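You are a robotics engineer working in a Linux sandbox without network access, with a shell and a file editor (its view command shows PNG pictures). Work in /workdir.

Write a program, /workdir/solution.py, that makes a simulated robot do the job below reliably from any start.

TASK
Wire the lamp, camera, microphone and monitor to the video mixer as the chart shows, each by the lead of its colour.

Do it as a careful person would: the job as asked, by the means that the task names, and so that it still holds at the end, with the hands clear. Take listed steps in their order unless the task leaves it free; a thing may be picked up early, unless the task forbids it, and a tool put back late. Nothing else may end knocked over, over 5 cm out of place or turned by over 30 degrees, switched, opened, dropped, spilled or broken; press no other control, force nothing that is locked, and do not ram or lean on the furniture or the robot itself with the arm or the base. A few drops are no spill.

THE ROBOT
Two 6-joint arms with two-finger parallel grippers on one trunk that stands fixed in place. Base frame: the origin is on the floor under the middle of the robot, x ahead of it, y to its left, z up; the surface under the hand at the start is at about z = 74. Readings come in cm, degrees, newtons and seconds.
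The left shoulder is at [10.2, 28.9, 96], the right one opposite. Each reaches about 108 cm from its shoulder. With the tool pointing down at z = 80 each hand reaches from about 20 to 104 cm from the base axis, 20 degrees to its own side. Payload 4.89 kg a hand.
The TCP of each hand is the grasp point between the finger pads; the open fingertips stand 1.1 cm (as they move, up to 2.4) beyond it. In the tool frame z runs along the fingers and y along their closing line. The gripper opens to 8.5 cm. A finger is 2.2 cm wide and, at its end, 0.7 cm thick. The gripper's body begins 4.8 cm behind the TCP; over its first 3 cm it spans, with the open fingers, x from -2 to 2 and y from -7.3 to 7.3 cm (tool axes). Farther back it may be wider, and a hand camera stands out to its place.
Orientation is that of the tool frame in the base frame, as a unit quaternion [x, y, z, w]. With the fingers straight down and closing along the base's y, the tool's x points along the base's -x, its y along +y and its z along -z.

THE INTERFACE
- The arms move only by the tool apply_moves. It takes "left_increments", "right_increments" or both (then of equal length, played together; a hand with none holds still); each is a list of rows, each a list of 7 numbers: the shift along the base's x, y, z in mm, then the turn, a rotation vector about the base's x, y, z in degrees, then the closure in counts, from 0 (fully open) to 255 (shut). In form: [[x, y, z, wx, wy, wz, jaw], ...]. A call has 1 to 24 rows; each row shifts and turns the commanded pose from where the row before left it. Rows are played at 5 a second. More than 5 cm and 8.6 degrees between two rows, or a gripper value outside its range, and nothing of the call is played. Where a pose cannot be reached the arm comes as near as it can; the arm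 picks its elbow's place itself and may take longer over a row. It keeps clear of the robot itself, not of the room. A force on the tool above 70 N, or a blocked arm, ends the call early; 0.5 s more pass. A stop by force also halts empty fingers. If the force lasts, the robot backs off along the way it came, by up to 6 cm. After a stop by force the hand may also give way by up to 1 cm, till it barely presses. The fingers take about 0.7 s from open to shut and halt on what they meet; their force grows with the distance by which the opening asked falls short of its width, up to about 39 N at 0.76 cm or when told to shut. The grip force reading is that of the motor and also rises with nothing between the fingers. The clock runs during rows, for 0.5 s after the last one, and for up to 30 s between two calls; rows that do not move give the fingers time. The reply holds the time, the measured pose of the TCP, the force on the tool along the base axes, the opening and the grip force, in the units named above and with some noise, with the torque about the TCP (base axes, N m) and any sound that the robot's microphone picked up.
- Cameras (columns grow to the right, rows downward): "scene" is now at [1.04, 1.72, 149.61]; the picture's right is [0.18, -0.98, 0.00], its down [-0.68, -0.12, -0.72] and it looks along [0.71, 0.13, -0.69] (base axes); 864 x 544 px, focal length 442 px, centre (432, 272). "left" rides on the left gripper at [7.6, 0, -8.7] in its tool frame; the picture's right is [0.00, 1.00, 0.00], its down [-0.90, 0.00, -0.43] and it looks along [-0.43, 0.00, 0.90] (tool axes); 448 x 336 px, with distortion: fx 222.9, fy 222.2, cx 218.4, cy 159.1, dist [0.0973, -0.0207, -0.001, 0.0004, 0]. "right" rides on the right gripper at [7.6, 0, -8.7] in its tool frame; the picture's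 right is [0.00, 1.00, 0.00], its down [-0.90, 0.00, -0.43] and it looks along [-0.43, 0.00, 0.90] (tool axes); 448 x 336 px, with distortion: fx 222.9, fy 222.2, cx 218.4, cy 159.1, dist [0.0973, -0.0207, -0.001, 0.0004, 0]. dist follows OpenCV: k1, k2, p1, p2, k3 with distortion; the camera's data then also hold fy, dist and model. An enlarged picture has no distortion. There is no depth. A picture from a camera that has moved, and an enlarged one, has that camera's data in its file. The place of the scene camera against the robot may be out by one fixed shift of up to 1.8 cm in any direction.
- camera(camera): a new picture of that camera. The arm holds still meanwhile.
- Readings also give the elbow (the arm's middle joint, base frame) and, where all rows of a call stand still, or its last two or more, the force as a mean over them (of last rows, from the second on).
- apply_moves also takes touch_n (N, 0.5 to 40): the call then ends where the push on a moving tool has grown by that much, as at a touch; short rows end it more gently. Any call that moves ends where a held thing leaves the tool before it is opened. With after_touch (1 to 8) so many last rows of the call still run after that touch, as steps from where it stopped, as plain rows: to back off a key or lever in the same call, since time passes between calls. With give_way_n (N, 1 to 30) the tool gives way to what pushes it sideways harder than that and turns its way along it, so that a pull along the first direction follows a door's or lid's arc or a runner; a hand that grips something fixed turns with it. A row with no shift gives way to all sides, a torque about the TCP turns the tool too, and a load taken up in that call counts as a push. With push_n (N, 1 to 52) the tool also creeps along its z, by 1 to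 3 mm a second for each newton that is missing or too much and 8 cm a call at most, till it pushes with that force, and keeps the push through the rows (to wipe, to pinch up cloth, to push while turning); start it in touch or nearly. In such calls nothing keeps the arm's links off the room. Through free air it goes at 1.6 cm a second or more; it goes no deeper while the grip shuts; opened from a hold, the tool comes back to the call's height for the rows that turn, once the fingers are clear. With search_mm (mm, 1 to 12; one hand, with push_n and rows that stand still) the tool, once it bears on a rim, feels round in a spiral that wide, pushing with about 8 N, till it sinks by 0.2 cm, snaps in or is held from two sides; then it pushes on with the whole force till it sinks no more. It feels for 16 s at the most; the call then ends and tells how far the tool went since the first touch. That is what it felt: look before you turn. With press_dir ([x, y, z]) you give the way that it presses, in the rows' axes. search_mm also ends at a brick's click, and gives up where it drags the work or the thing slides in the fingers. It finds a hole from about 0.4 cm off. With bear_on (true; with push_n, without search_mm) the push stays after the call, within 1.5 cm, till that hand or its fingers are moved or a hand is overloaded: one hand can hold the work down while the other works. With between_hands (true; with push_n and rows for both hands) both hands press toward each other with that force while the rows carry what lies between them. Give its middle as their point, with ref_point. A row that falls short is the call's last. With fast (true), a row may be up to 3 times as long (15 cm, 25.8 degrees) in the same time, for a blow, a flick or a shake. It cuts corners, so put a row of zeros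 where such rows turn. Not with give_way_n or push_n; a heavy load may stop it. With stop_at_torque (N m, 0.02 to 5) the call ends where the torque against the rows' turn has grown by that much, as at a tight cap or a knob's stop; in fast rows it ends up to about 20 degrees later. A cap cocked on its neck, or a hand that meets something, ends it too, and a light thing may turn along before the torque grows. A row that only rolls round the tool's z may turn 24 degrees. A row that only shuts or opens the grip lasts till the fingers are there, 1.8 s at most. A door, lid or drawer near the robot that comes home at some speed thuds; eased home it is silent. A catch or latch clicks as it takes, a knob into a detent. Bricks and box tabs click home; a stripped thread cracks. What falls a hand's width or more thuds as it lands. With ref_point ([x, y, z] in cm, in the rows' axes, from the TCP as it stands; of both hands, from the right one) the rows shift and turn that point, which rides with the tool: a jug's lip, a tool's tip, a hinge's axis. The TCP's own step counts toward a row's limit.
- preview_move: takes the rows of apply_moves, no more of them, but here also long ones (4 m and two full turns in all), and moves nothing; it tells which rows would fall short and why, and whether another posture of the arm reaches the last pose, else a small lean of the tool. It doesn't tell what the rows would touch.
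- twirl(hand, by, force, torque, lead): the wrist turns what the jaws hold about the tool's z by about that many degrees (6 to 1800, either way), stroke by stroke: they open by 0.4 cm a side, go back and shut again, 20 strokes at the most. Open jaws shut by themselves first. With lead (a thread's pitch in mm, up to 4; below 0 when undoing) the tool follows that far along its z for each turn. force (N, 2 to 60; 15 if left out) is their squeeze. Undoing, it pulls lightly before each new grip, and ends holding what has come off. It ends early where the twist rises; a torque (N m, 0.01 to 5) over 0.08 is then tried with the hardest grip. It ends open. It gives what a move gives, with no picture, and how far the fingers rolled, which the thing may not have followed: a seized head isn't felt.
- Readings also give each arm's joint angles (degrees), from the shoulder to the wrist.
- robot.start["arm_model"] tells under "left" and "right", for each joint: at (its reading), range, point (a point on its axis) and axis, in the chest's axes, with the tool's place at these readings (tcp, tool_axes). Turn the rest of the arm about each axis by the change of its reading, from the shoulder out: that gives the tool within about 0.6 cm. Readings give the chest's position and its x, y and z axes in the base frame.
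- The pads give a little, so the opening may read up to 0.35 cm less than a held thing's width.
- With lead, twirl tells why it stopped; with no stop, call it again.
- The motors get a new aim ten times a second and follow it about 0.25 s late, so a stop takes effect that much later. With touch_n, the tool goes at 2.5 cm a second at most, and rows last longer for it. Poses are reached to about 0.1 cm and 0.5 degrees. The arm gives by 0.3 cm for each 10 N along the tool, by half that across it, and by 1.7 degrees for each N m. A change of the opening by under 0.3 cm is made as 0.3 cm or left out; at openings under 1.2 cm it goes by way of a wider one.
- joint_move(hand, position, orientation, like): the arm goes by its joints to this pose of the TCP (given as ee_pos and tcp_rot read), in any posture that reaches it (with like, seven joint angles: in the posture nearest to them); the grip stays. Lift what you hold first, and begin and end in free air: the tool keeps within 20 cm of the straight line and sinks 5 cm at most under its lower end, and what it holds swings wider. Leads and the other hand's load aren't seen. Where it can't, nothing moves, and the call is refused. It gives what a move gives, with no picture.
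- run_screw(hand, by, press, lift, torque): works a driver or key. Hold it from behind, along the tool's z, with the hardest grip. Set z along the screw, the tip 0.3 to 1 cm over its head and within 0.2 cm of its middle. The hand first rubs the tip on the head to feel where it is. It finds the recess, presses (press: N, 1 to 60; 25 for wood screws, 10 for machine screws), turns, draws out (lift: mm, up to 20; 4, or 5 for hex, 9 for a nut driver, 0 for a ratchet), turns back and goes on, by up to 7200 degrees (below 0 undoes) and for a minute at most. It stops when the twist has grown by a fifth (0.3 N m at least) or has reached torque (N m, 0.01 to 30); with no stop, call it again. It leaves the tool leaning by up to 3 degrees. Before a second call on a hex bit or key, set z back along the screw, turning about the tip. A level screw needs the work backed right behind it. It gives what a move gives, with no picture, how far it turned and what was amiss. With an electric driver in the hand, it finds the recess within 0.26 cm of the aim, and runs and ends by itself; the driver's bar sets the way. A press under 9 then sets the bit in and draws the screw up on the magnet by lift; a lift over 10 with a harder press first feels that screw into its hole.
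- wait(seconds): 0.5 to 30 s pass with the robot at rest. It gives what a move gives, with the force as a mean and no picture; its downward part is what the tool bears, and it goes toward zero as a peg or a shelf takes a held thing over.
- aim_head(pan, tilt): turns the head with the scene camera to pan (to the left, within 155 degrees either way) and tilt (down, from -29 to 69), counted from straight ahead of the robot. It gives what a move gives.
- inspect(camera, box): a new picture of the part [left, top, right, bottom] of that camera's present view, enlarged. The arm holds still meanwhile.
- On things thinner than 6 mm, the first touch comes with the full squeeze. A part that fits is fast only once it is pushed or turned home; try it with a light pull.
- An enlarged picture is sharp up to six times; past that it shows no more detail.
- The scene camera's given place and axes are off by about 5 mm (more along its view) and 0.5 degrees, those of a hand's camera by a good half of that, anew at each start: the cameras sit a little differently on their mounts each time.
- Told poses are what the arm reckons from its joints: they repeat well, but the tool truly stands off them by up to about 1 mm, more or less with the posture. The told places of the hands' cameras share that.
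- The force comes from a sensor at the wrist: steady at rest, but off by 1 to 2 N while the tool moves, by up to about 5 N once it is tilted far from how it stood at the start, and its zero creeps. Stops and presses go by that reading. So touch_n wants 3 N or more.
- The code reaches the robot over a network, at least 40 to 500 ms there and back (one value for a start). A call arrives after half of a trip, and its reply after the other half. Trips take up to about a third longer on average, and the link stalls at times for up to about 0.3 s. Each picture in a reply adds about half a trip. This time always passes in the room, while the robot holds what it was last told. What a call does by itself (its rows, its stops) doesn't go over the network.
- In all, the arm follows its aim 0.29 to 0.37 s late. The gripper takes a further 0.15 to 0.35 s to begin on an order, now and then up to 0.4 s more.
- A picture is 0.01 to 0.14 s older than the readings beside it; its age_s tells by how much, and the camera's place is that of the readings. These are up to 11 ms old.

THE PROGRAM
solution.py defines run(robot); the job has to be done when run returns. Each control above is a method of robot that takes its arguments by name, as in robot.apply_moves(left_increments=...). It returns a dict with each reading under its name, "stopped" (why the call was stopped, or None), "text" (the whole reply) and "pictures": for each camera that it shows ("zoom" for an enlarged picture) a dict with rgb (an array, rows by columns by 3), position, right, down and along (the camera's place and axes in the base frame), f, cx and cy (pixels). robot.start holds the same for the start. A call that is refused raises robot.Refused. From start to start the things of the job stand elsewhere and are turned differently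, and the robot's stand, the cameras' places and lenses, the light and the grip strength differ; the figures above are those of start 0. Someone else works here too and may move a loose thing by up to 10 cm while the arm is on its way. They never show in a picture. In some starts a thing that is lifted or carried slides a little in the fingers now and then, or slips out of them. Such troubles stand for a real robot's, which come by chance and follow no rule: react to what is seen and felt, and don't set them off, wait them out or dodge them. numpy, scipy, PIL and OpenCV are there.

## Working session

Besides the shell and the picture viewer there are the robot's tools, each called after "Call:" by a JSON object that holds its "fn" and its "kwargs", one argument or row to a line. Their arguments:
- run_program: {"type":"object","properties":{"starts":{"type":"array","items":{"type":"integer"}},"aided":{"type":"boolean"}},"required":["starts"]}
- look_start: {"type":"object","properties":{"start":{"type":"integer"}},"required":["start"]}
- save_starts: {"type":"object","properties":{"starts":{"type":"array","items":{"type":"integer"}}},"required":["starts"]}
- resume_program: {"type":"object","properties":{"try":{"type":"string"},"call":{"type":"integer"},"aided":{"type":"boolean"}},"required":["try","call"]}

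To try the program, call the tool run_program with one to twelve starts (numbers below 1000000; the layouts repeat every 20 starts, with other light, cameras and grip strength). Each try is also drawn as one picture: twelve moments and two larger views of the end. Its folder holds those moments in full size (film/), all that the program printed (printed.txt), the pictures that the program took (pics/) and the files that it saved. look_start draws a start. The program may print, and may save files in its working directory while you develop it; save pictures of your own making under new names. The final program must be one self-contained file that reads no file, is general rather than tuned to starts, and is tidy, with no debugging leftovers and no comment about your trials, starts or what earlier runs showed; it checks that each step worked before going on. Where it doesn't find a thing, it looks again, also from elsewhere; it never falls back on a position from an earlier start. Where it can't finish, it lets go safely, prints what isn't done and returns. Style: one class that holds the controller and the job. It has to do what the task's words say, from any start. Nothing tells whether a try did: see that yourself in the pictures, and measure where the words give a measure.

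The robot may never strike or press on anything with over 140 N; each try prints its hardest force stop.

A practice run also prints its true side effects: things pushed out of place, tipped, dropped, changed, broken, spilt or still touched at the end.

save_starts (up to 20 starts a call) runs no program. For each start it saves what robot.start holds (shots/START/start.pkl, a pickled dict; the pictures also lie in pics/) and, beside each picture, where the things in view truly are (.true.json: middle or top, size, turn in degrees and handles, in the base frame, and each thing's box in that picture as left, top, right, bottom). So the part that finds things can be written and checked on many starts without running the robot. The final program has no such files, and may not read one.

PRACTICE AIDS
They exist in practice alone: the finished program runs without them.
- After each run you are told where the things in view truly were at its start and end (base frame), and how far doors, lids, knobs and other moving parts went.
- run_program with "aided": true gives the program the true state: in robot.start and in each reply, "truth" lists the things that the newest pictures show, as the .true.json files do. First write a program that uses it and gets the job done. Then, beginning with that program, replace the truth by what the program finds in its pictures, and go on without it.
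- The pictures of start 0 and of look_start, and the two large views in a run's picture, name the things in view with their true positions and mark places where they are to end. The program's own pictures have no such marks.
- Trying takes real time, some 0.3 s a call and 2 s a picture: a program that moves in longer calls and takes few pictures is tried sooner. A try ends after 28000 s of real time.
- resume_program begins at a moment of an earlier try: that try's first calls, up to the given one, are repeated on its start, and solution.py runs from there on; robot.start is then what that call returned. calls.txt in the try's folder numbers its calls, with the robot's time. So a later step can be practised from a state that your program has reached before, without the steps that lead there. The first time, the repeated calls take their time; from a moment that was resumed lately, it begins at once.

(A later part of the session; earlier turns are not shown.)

View /workdir/my/a.png

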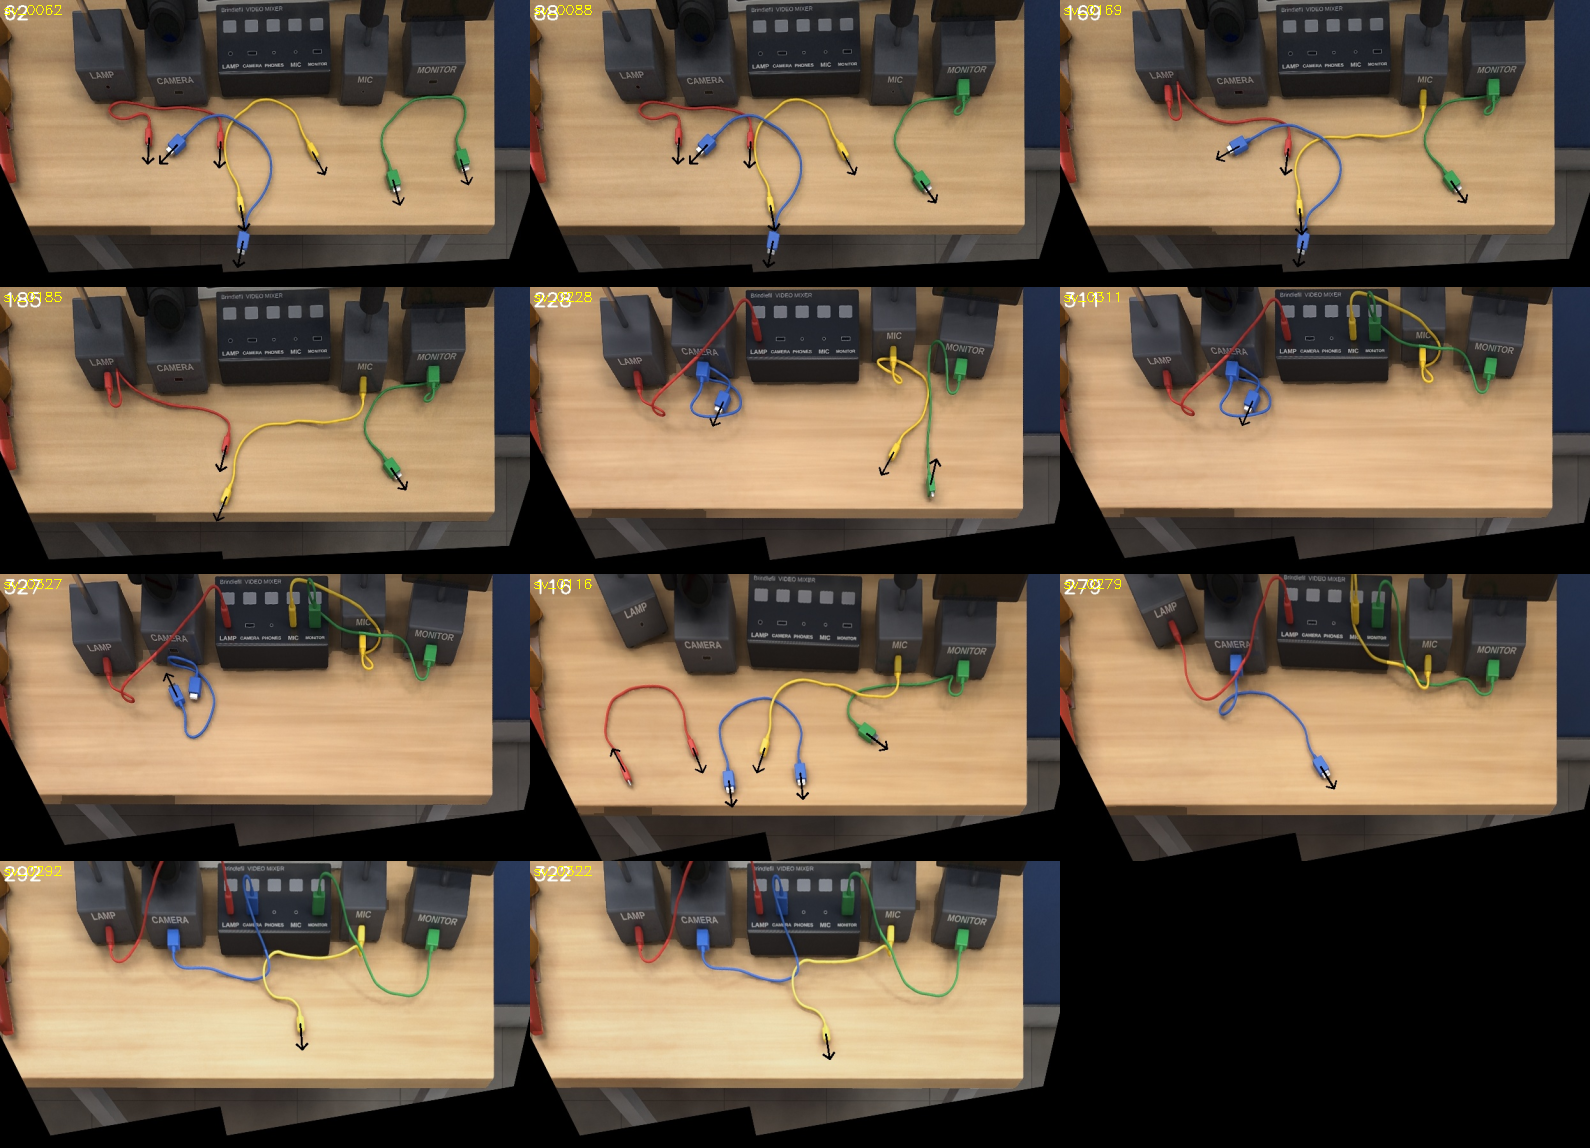

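```bash
cd /workdir && wc -l src/*.py && cat src/g_act.py
```

```text
   62 src/a_geometry.py
  179 src/b_plates.py
  111 src/c_solids.py
   48 src/d_kit.py
  133 src/e_arm.py
  472 src/f_job.py
  404 src/g_act.py
 1409 total

    # ------------------------------------------------------------ taking up and putting down plugs

    def crowded(self, word, plug):
        """Whether a cable lies on a plug or where the fingers would come down."""
        lead, kind = self.leads[word], self.things[word].plug
        patch = np.array(list(product(np.arange(-1.2, 1.5, 0.2), np.linspace(-1, 1, 21) * (kind.width / 2 + 1.1), [0])))
        cells = self.cells(plug[:3] + patch @ plug_axes(plug).T)
        body = [slide_to_height(self.cameras["scene"], corner, self.table + 0.3)
                for corner in np.vstack(kind.solids[:2]) @ plug_axes(plug).T + plug[:3]]
        hull = cv2.convexHull(np.float32(self.cells(body)))
        beside = np.array([cv2.pointPolygonTest(hull, tuple(cell), True) * self.GRID_CELL < -0.25 for cell in cells])
        return np.sum((sample(lead.others, cells) > 0.4) | (beside & (sample(lead.map, cells) > 0.4))) > 5

    def grip_gap(self, grip, plug):
        pose = grip_pose(grip, plug, self.table)
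        return self.clearance(grip.hand, [pose, shifted(pose, 5 * UP)], 2 + grip_play(grip), enough=0)

    def measure_plug(self, word, plug, grip):
        """A plug's pose as seen from beside and above it (its cable may prop it up), and how well that fits."""
        hand, kind, colour = grip.hand, self.things[word].plug, self.colours[word]
        above = shifted(grip_pose(grip, plug, self.table), 5 * UP)
        opening = max(5, kind.width + grip_play(grip))
        beside = max((shifted(above, 6 * heading(plug[3] + turn) + UP) for turn in (90, -90, 50, -50, 130, -130)),
                     key=lambda pose: min(2.0, self.clearance(hand, [pose], opening)))
        while self.clearance(hand, [above], opening) < 0.3 and above[2] < beside[2] + 4:
            above = shifted(above, UP)
        views = []
        for pose in (beside, above):
            self.travel(hand, pose, opening, (0, 14) if views else (14, 20, 26))
            views.append(self.look(hand, plug[:3], 10))
        flat, _ = fit_plug(views[1:], colour, kind, plug, (0.3, 0.3, 0, 8, 0), (10, 4, 1.5))
        propped, score = fit_plug(views, colour, kind, flat, (0.2, 0.2, 0.3, 5, 8), (10, 4, 1.5))
        self.note('pick', word, grip, flat - plug, 'propped', propped - flat, score)  #DEV
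        return flat if abs(propped[4]) < 2.5 and propped[2] - flat[2] < 0.25 else propped, score

    def take(self, word, plug, grip, least_score=0.0):
        """Shuts the fingers on a plug, and returns how it lay."""
        hand, colour = grip.hand, self.colours[word]
        seen, score = self.measure_plug(word, plug, grip)
        if score < least_score:
            raise RuntimeError(f"the {colour} plug does not show clearly")
        if score < 0.2:
            seen = plug
        if self.grip_gap(grip, seen) < 0:
            raise RuntimeError(f"no room for the fingers at the {colour} plug")
        pose = grip_pose(grip, seen, self.table)
        self.travel(hand, shifted(pose, 2.5 * UP), self.things[word].plug.width + grip_play(grip), (0, 14, 20))
        self.held[hand] = hold = Record(word=word, taken_at=pose, place=(seen[:3] - pose[:3]) @ tool_axes(pose),
                                        axes=tool_axes(pose).T @ plug_axes(seen))
        self.move(hand, pose, pace=0.5, rest=1, touch_n=12)
        hold.width = self.set_jaw(hand, 0)
        if hold.width < 0.3:
            raise RuntimeError(f"the fingers missed the {colour} plug")
        return seen.copy()

    def pick(self, word, plug, grip):
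        """Grips a plug squarely and notes how it sits in the hand."""
        hand, kind, colour = grip.hand, self.things[word].plug, self.colours[word]
        seen = self.take(word, plug, grip, 0.3 - 0.02 * self.setbacks[word])
        hold = self.held[hand]
        if abs(hold.width - kind.width) > (0.08 if kind is FLAT else 0.2) * (1 + self.setbacks[word]):
            raise RuntimeError(f"the fingers closed to {hold.width} cm on the {colour} plug")
        view = self.look(hand, seen[:3], 7)
        position, axes = view.tool
        seen[:3] -= axes[:, 1] * ((seen[:3] - position) @ axes[:, 1])
        seen[3] = bearing(axes[:, 1]) + (90 if grip.toward_tip else -90)
        lying, score = fit_plug([view], colour, kind, seen, [[*0.1 * heading(seen[3]), 0, 0]], (5, 2))
        hold.place, hold.axes = (lying[:3] - position) @ axes, axes.T @ plug_axes(lying)
        hold.seen = self.fit_held(hold, view, np.zeros(5))[0]
        self.note('held', hold.width, lying - seen, score, hold.place, self.force(hand))  #DEV

    def fit_held(self, hold, view, start):
        """How a held plug appears to lie, in the frame that it had when it was gripped."""
        view = reframed(reframed(view, *view.tool), hold.place, hold.axes)
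        across = unit(np.cross(view.position, (0, 1, 0)))
        return fit_plug([view], self.colours[hold.word], self.things[hold.word].plug, start,
                        [[*0.2 * across, 0, 0]], (12, 5, 2))

    def held_plug(self, hand):
        """The middle and the direction of the held plug in the tool frame, allowing for any slide."""
        hold, pose = self.held[hand], self.aim[hand]
        if abs(self.reading[hand + "_grip_width"] - hold.width) > 0.15:
            raise RuntimeError("the plug has slipped out of the fingers")
        view = self.look(hand, pose[:3] + tool_axes(pose) @ hold.place, 7)
        seen, score = self.fit_held(hold, view, hold.seen)
        slide = seen - hold.seen
        self.note('slide', slide, score)  #DEV
        if length(slide) > 0.5 or score < 0.1:
            raise RuntimeError("the plug has slid in the fingers")
        return hold.place + hold.axes @ slide[:3], hold.axes[:, 0]

    def carry(self, hand, goal, height):
        """Lifts the held plug and takes it to goal."""
        start = shifted(self.aim[hand], UP * max(0, self.table + height - self.aim[hand][2]))
        way = self.route(hand, start, goal, 2, (height, 12, 16))
        if way is None:
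            raise RuntimeError(f"no clear way for the {hand} hand with the plug")
        self.move(hand, start, *way, pace=2.0, rest=1)

    def put_down(self, hand, pose):
        """Lowers the held plug to the table at pose and lets it go."""
        self.move(hand, shifted(pose, UP), pace=1.5)
        self.move(hand, shifted(pose, 0.05 * UP), pace=0.3, touch_n=6)
        self.let_go(hand, UP)

    def let_go(self, hand, away):
        self.set_jaw(hand, min(FULL_OPENING, self.reading[hand + "_grip_width"] + 1.2))
        self.held[hand] = None
        self.move(hand, shifted(self.aim[hand], 5 * away), pace=1.0)

    # ------------------------------------------------------------ plugging in

    def mouth_pose(self, word, in_mixer, grip, middle, direction):
        """The hand's pose that has a plug, given in the tool frame, with its tip at the socket's mouth."""
        yaw = self.poses["MIXER" if in_mixer else word][3]
        lean = wrap(-90 * in_mixer - np.degrees(np.arctan2(-direction[2], -direction[0])))
        pose = np.array([*self.socket(word, in_mixer)[0], yaw, lean, 0])
        if grip.roll:
            pose = rolled(pose, grip.roll)
        return shifted(pose, -tool_axes(pose) @ (middle + direction * (BODY_LENGTH / 2 + self.things[word].plug.tip)))

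    def plugging_grips(self, word, in_mixer, plug):
        """For each hand, the best grip with which a plug can be both taken up and put into its socket."""
        place, inward = self.socket(word, in_mixer)
        leans = (34, 40, 28) if in_mixer else (20, 12, 30, 4, 38)
        rolls = (0,) if in_mixer or self.things[word].plug is FLAT else (0, 15, -15, 28, -28)
        for hand in self.hands_for((place + plug[:3]) / 2):
            fitting = [lean for lean in leans if self.grip_gap(Grip(hand, in_mixer, lean), plug) > 0.7]
            for need, roll, lean in product((0.3, 0, -0.7), rolls, fitting):
                grip = Grip(hand, in_mixer, lean, roll=roll)
                pose = grip_pose(grip, plug, self.table)
                axes = tool_axes(pose)
                mouth = self.mouth_pose(word, in_mixer, grip, (plug[:3] - pose[:3]) @ axes, heading(plug[3]) @ axes)
                if self.clearance(hand, [shifted(mouth, -2 * inward), shifted(mouth, inward)], 2) > need:
                    yield grip
                    break

    def find_socket(self, hand, word, in_mixer):
        """From the hand that holds the plug before it: by how much a socket is off its expected place."""
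        name = "MIXER" if in_mixer else word
        pose = np.append(self.socket(word, in_mixer)[0], self.poses[name][3])
        view = self.look(hand, pose[:3], 7)
        for mark in (socket_mark(self.things[word].plug), port_label(word, 0) if in_mixer else self.marks[word][0]):
            likeness, place = match_marks(view, self.things[name], (mark,), pose, 0.04, 1.0)
            ray, shift = unit(place - view.position), place - pose[:3]
            self.note('socket', word, in_mixer, shift, likeness)  #DEV
            if likeness > 0.45:
                return shift - ray * (shift @ ray)
        raise RuntimeError(f"the socket of the {name} is not where it was seen")

    def push_in(self, hand, mouth, place, inward, tip):
        """Pushes the plug from mouth till it snaps home: elsewhere if it meets the rim, tilted if it jams."""
        across = tool_axes(mouth)[:, 1]
        for a, b in ((0, 0), (0, 2), (0, -2), (0, 4), (0, -4), (1.6, 0), (-1.6, 0), (0, 6), (0, -6)):
            for tilt in np.copysign(1, b) * np.array((0, 5, -5, 10)):
                start = shifted(tilted(mouth, place, tilt), 0.1 * (a * across + b * np.cross(inward, across)))
                self.move(hand, shifted(start, -0.4 * inward), pace=0.8, rest=2)
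                self.note('try', a, b, tilt)  #DEV
                if self.push(hand, start, inward, tip):
                    return True
                sunk = (self.measured(hand)[0] - start[:3]) @ inward
                self.move(hand, shifted(start, -0.4 * inward), pace=0.8, rest=1)
                if sunk > tip + 0.2:
                    return False
                if sunk < 0.45:
                    break
        return False

    def push(self, hand, start, inward, tip):
        """One push, giving way sideways but bearing down a little so that the thing stays put; True at the snap."""
        free, sunk, aside, self.sounds = self.force(hand), -0.4, np.zeros(3), []
        trace = []  #DEV
        for depth in np.arange(0.5, tip + 2.0, 0.22):
            self.move(hand, shifted(start, depth * inward + aside), pace=0.3, pressing=True)
            felt = self.force(hand) - free
            push = -felt @ inward
            before, sunk = sunk, (self.measured(hand)[0] - start[:3]) @ inward
            trace.append(f'{sunk:.2f}:{push:.0f}')  #DEV
            if any("snap" in sound for sound in self.sounds):
                self.note('snap', *trace, felt, aside)  #DEV
                self.move(hand, shifted(self.aim[hand], -inward * max(0, push - 2) / STIFFNESS), pressing=True)
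                return True
            on_rim = sunk < 0.2 or (sunk < 0.45 and sunk - before < 0.03)
            sliding = sunk > tip + (0.35 if push > 13 else 1.0)
            if push > (8 if on_rim else 26) or sliding:
                break
            if not on_rim:
                sideways = felt - 3 * UP
                aside += np.clip((sideways - inward * (sideways @ inward)) / 60, -0.08, 0.08)
        self.note('miss', *trace, felt, aside)  #DEV
        return False

    def connect(self, word, in_mixer, plug, grip):
        """Takes a loose plug to its socket in the device or the mixer."""
        hand, self.shifts[word] = grip.hand, 0
        self.sight(hand, "MIXER" if in_mixer else word)
        self.pick(word, plug, grip)
        hold, (place, inward) = self.held[hand], self.socket(word, in_mixer)
        mouth = self.mouth_pose(word, in_mixer, grip, hold.place, hold.axes[:, 0])
        before = shifted(mouth, -2.2 * inward)
        self.carry(hand, before, 10.5 if in_mixer else 7.5)
        mouth = self.mouth_pose(word, in_mixer, grip, *self.held_plug(hand))
        offset = self.find_socket(hand, word, in_mixer)
        if not self.push_in(hand, shifted(mouth, offset), place + offset, inward, self.things[word].plug.tip):
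            self.move(hand, before, pace=1.0)
            raise RuntimeError("the plug did not go in")
        self.home.add((word, in_mixer))
        self.let_go(hand, -tool_axes(mouth)[:, 2])

    def plan_connections(self, word, in_mixer, choosy):
        """The ways to plug in one end of a lead as it lies, with their costs."""
        lead, place = self.leads[word], self.socket(word, in_mixer)[0]
        for plug, other, uncovered in zip(lead.plugs, lead.plugs[::-1], lead.uncovered):
            crowded = self.crowded(word, plug)
            if choosy and (crowded or word in self.awkward):
                continue
            for rank, grip in enumerate(self.plugging_grips(word, in_mixer, plug)):
                loops = grip_pose(grip, plug, self.table)[3] * (other[1] - plug[1]) > 0
                cost = (0.5 * rank + 0.6 * loops + 0.05 * length(plug[:3] - place) + 0.08 * max(0, 22 - uncovered)
                        + 0.25 * max(0, 11 - self.cell_value(self.room, other)) + 3 * crowded)
                yield cost + self.whim(word), partial(self.connect, word, in_mixer, plug, grip)

    def whim(self, word):
        """A random cost that grows with a lead's setbacks, so that a failed choice is not made for ever."""
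        return self.dice.uniform(0, self.setbacks[word])

    # ------------------------------------------------------------ laying a plug ready

    def dragging_grips(self, word, plug, leans, skews):
        """The grips with which a plug can be pulled over the table."""
        crowded = word in self.awkward or self.crowded(word, plug)
        for skew, toward_tip, lean, hand in product(skews, (True, False), leans, self.hands_for(plug)):
            grip = Grip(hand, toward_tip, lean, 0.5 if crowded or abs(skew) > 45 else 0.2, skew)
            if self.grip_gap(grip, plug) > (0.15 if skew else 0.5):
                yield grip

    def plan_shifts(self, word, in_mixer, most, skews):
        """The best way, if any, to drag a plug to where it can be taken up for its socket, with its cost."""
        if self.shifts[word] >= most:
            return []
        lead, options = self.leads[word], []
        clear = ndimage.distance_transform_edt(lead.others < 0.4) * self.GRID_CELL
        anchors = [self.socket(word, end)[0] for end in (False, True) if (word, end) in self.home]
        for plug in lead.plugs:
            penalty = 3 * self.crowded(word, plug) + self.whim(word)
            for distance, direction in product((5, 8, 11, 14, 18, 23), range(80, 281, 20)):
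                spot = np.array([*(plug[:3] + distance * heading(direction)), direction, 0])
                room, gap = self.cell_value(self.room, spot), self.cell_value(clear, spot)
                if room > 3 and all(length(spot[:3] - anchor) < self.LEAD_SPAN for anchor in anchors):
                    cost = (0.05 * distance + abs(direction - 180) / 60 + abs(wrap(direction - plug[3])) / 80
                            - min(gap, 4.5) - 0.4 * min(room, 6) + 0.25 * max(self.depth_behind_fronts(spot), -18))
                    options.append((cost + penalty + 0.3 * self.whim(word), plug, spot))
        grips = {id(plug): list(self.dragging_grips(word, plug, (0, -20, 20, -35, 35), skews)) for plug in lead.plugs}
        for cost, plug, spot in sorted(options, key=lambda option: option[0]):
            if grips[id(plug)] and any(self.plugging_grips(word, in_mixer, shifted(spot, (1.5, 0, 0)))):
                for grip in grips[id(plug)]:
                    way = [shifted(grip_pose(grip, end, self.table), UP) for end in (plug, spot)]
                    if abs(way[0][3] - way[1][3]) < 200 and self.clearance(grip.hand, way, 2, 0.1) > 0.1:
                        return [(cost, partial(self.shift, word, plug, grip, way[1]))]
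        return []

    def shift(self, word, plug, grip, goal):
        self.shifts[word] += 1
        self.take(word, plug, grip)
        self.move(grip.hand, shifted(self.aim[grip.hand], 0.5 * UP))
        self.move(grip.hand, goal, pace=1.5, touch_n=6)
        self.put_down(grip.hand, shifted(self.aim[grip.hand], UP * (goal[2] - 1 - self.aim[grip.hand][2])))
        self.awkward.discard(word)

    # ------------------------------------------------------------ freeing a pinned lead

    def tipping_poses(self, name, turn, lean):
        """The hand's way to rock a thing back: clear of it, about to touch, pressing, and at the stroke's end."""
        axes = about_z(self.poses[name][3])
        place, press, stroke = self.things[name].tipping @ axes.T
        pose = np.array([*(self.poses[name][:3] + place), self.poses[name][3] + turn, lean, 0])
        pose = shifted(pose, -fingertip(pose, press))
        return [shifted(pose, shift) for shift in (-3 * unit(press), -0.6 * unit(press), press, press + stroke)]

    def plan_freeings(self, word, skews):
        """The ways for one hand to pull a lead out while the other rocks what stands on it, with their costs."""
        lead = self.leads[word]
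        for plug in lead.plugs:
            names = sorted(lead.pinned_by, key=lambda name: abs(self.poses[name][1] - plug[1])
                           - self.things[name].boxes[0, 1, 1])
            for grip in self.dragging_grips(word, plug, (-20, -35, -48, 0, 30), skews):
                pose = grip_pose(grip, plug, self.table)
                goal = grip_pose(grip, np.array([plug[0] - 18, *plug[1:3], 180, 0]), self.table)
                if abs(goal[3] - pose[3]) > 150 or self.clearance(grip.hand, [pose, goal], 2) < 0.5:
                    continue
                balls = arm_balls(grip.hand, pose, 2)[0]
                merits, stances = zip(*(self.tipping_stance(OTHER[grip.hand], name, balls) for name in names))
                if all(stances):
                    cost = (2 * self.crowded(word, plug) + (not grip.toward_tip) + 0.02 * abs(grip.lean + 20)
                            - min(merits) - 0.05 * self.depth_behind_fronts(plug))
                    yield cost + self.whim(word), partial(self.free, word, plug, grip, stances)

    def tipping_stance(self, hand, name, others):
        """The best way to hold the hand that rocks a thing, clear of the other arm's balls, and its merit."""
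        best = -np.inf, None
        for turn, lean in product((0, -20, 20, -40, 40, -60, 60), (20, 8, 32) if name == "MIXER" else (20, 5, 35, 50, 65)):
            poses = self.tipping_poses(name, turn, lean)
            if arm_balls(hand, poses[-1], 0) is not None and self.clearance(hand, poses[:2], 0) > 0.2:
                gap = ball_gap(arm_balls(hand, poses[0], 0)[0], others) - 2.5
                merit = min(gap, 3.0) - 0.02 * abs(turn) - 0.02 * abs(lean - 20)
                if gap > 0 and merit > best[0]:
                    best = merit, (name, turn, lean)
        return best

    def free(self, word, plug, grip, stances):
        """Draws a lead out from under the things on it, rocking each back in turn."""
        hand, helper = grip.hand, OTHER[grip.hand]
        self.freeings[word] += 1
        for name, *_ in stances:
            self.sight(helper, name)
        self.park(helper)
        self.take(word, plug, grip)
        self.move(hand, shifted(self.aim[hand], 0.4 * UP))
        for count, (name, *stance) in enumerate(stances):
            clear, near, pressing, tipped = self.tipping_poses(name, *stance)
            self.travel(helper, clear, 0, (14, 20, 26, 34))
            self.move(helper, near, pace=1.0)
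            self.move(helper, pressing, pace=0.3, pressing=True)
            self.note('pressing', name, self.force(helper))  #DEV
            self.move(helper, tipped, pace=0.3, pressing=True)
            self.note('tipped', name, self.force(helper))  #DEV
            self.look('scene', self.poses[name][:3], 50)  #DEV
            spot = np.array([plug[0] - 16 - 8 * count + 4 * (len(stances) - 1), *plug[1:3], 180, 0])
            try:
                came = self.move(hand, shifted(grip_pose(grip, spot, self.table), 0.4 * UP), pace=1.0, touch_n=9)
                self.note('pulled', came, self.force(hand), self.aim[hand])  #DEV
                self.look('scene', self.poses[name][:3], 50)  #DEV
                self.move(hand, shifted(self.aim[hand], (0.5 if came else 2, 0, 0)))
            finally:
                self.move(helper, pressing, near, pace=0.3)
                self.move(helper, clear)
        back = next(b for b in range(13) if b == 12 or self.cell_value(self.room, self.aim[hand][:3] + (b, 0, 0)) > 4)
        self.put_down(hand, shifted(self.aim[hand], (back, 0, -0.4)))

    # ------------------------------------------------------------ the whole job

    def next_step(self):
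        """Pinned leads are freed first; then come the devices, the mixer's far leads and its near ones."""
        words = sorted((word for word in self.colours if self.setbacks[word] < self.PATIENCE),
                       key=lambda word: abs(self.ports[word]))
        pinned = [word for word in words if self.leads[word].pinned_by and self.freeings[word] < 4]
        loose = [word for word in words if word not in pinned]
        square, slanted, crosswise = (0,), (35, -35), (65, -65, 90)
        stages = [(partial(self.plan_freeings, skews=skews), pinned) for skews in (square, slanted, crosswise)]
        for in_mixer, group in ((False, loose), (False, pinned), (True, words[2:]), (True, words[:2])):
            connect, shift = (partial(plan, in_mixer=in_mixer) for plan in (self.plan_connections, self.plan_shifts))
            plans = (partial(connect, choosy=True), partial(shift, most=2, skews=square), partial(connect, choosy=False),
                     *(partial(shift, most=6, skews=skews) for skews in (square, slanted, crosswise)))
            stages += [(plan, [word for word in group if (word, in_mixer) not in self.home]) for plan in plans]
        for plan, group in stages:
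            options = [(cost + 0.15 * abs(self.ports[word]), action) for word in group for cost, action in plan(word)]
            if options:
                return min(options, key=lambda option: option[0])[1]
        return None

    def recover(self):
        """Lays whatever a hand holds back on the table."""
        for hand, hold in self.held.items():
            if hold is None:
                continue
            with suppress(RuntimeError):
                if self.reading[hand + "_grip_width"] > 0.3 and length(self.aim[hand][:3] - hold.taken_at[:3]) > 2.6:
                    self.carry(hand, shifted(hold.taken_at, 3 * UP), self.aim[hand][2] - self.table)
                    self.put_down(hand, hold.taken_at)
            if self.held[hand]:
                self.let_go(hand, UP)

    def work(self):
        self.get_bearings()
        for _ in range(self.MOST_STEPS):
            self.checkpoint()  #DEV
            self.survey()
            action = self.next_step()
            if action is None:
                return
            self.note('STEP', action.func.__name__, *action.args)  #DEV
            try:
                action()
            except RuntimeError as trouble:
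                word = action.args[0]
                print(f"{word} lead: {trouble}")
                self.note('TROUBLE', trouble)  #DEV
                self.setbacks[word] += 1
                self.awkward.add(word)
                self.recover()

    def run(self):
        try:
            self.work()
        except (RuntimeError, self.robot.Refused) as trouble:
            print(f"Stopped: {trouble}")
        missing = [f"{device.word} lead at the {'mixer' if in_mixer else 'device'}"
                   for device in DEVICES for in_mixer in (False, True) if (device.word, in_mixer) not in self.home]
        print("Not plugged in: " + ", ".join(missing) if missing else "All four leads are plugged in.")


def run(robot):
    Wiring(robot).run()
```

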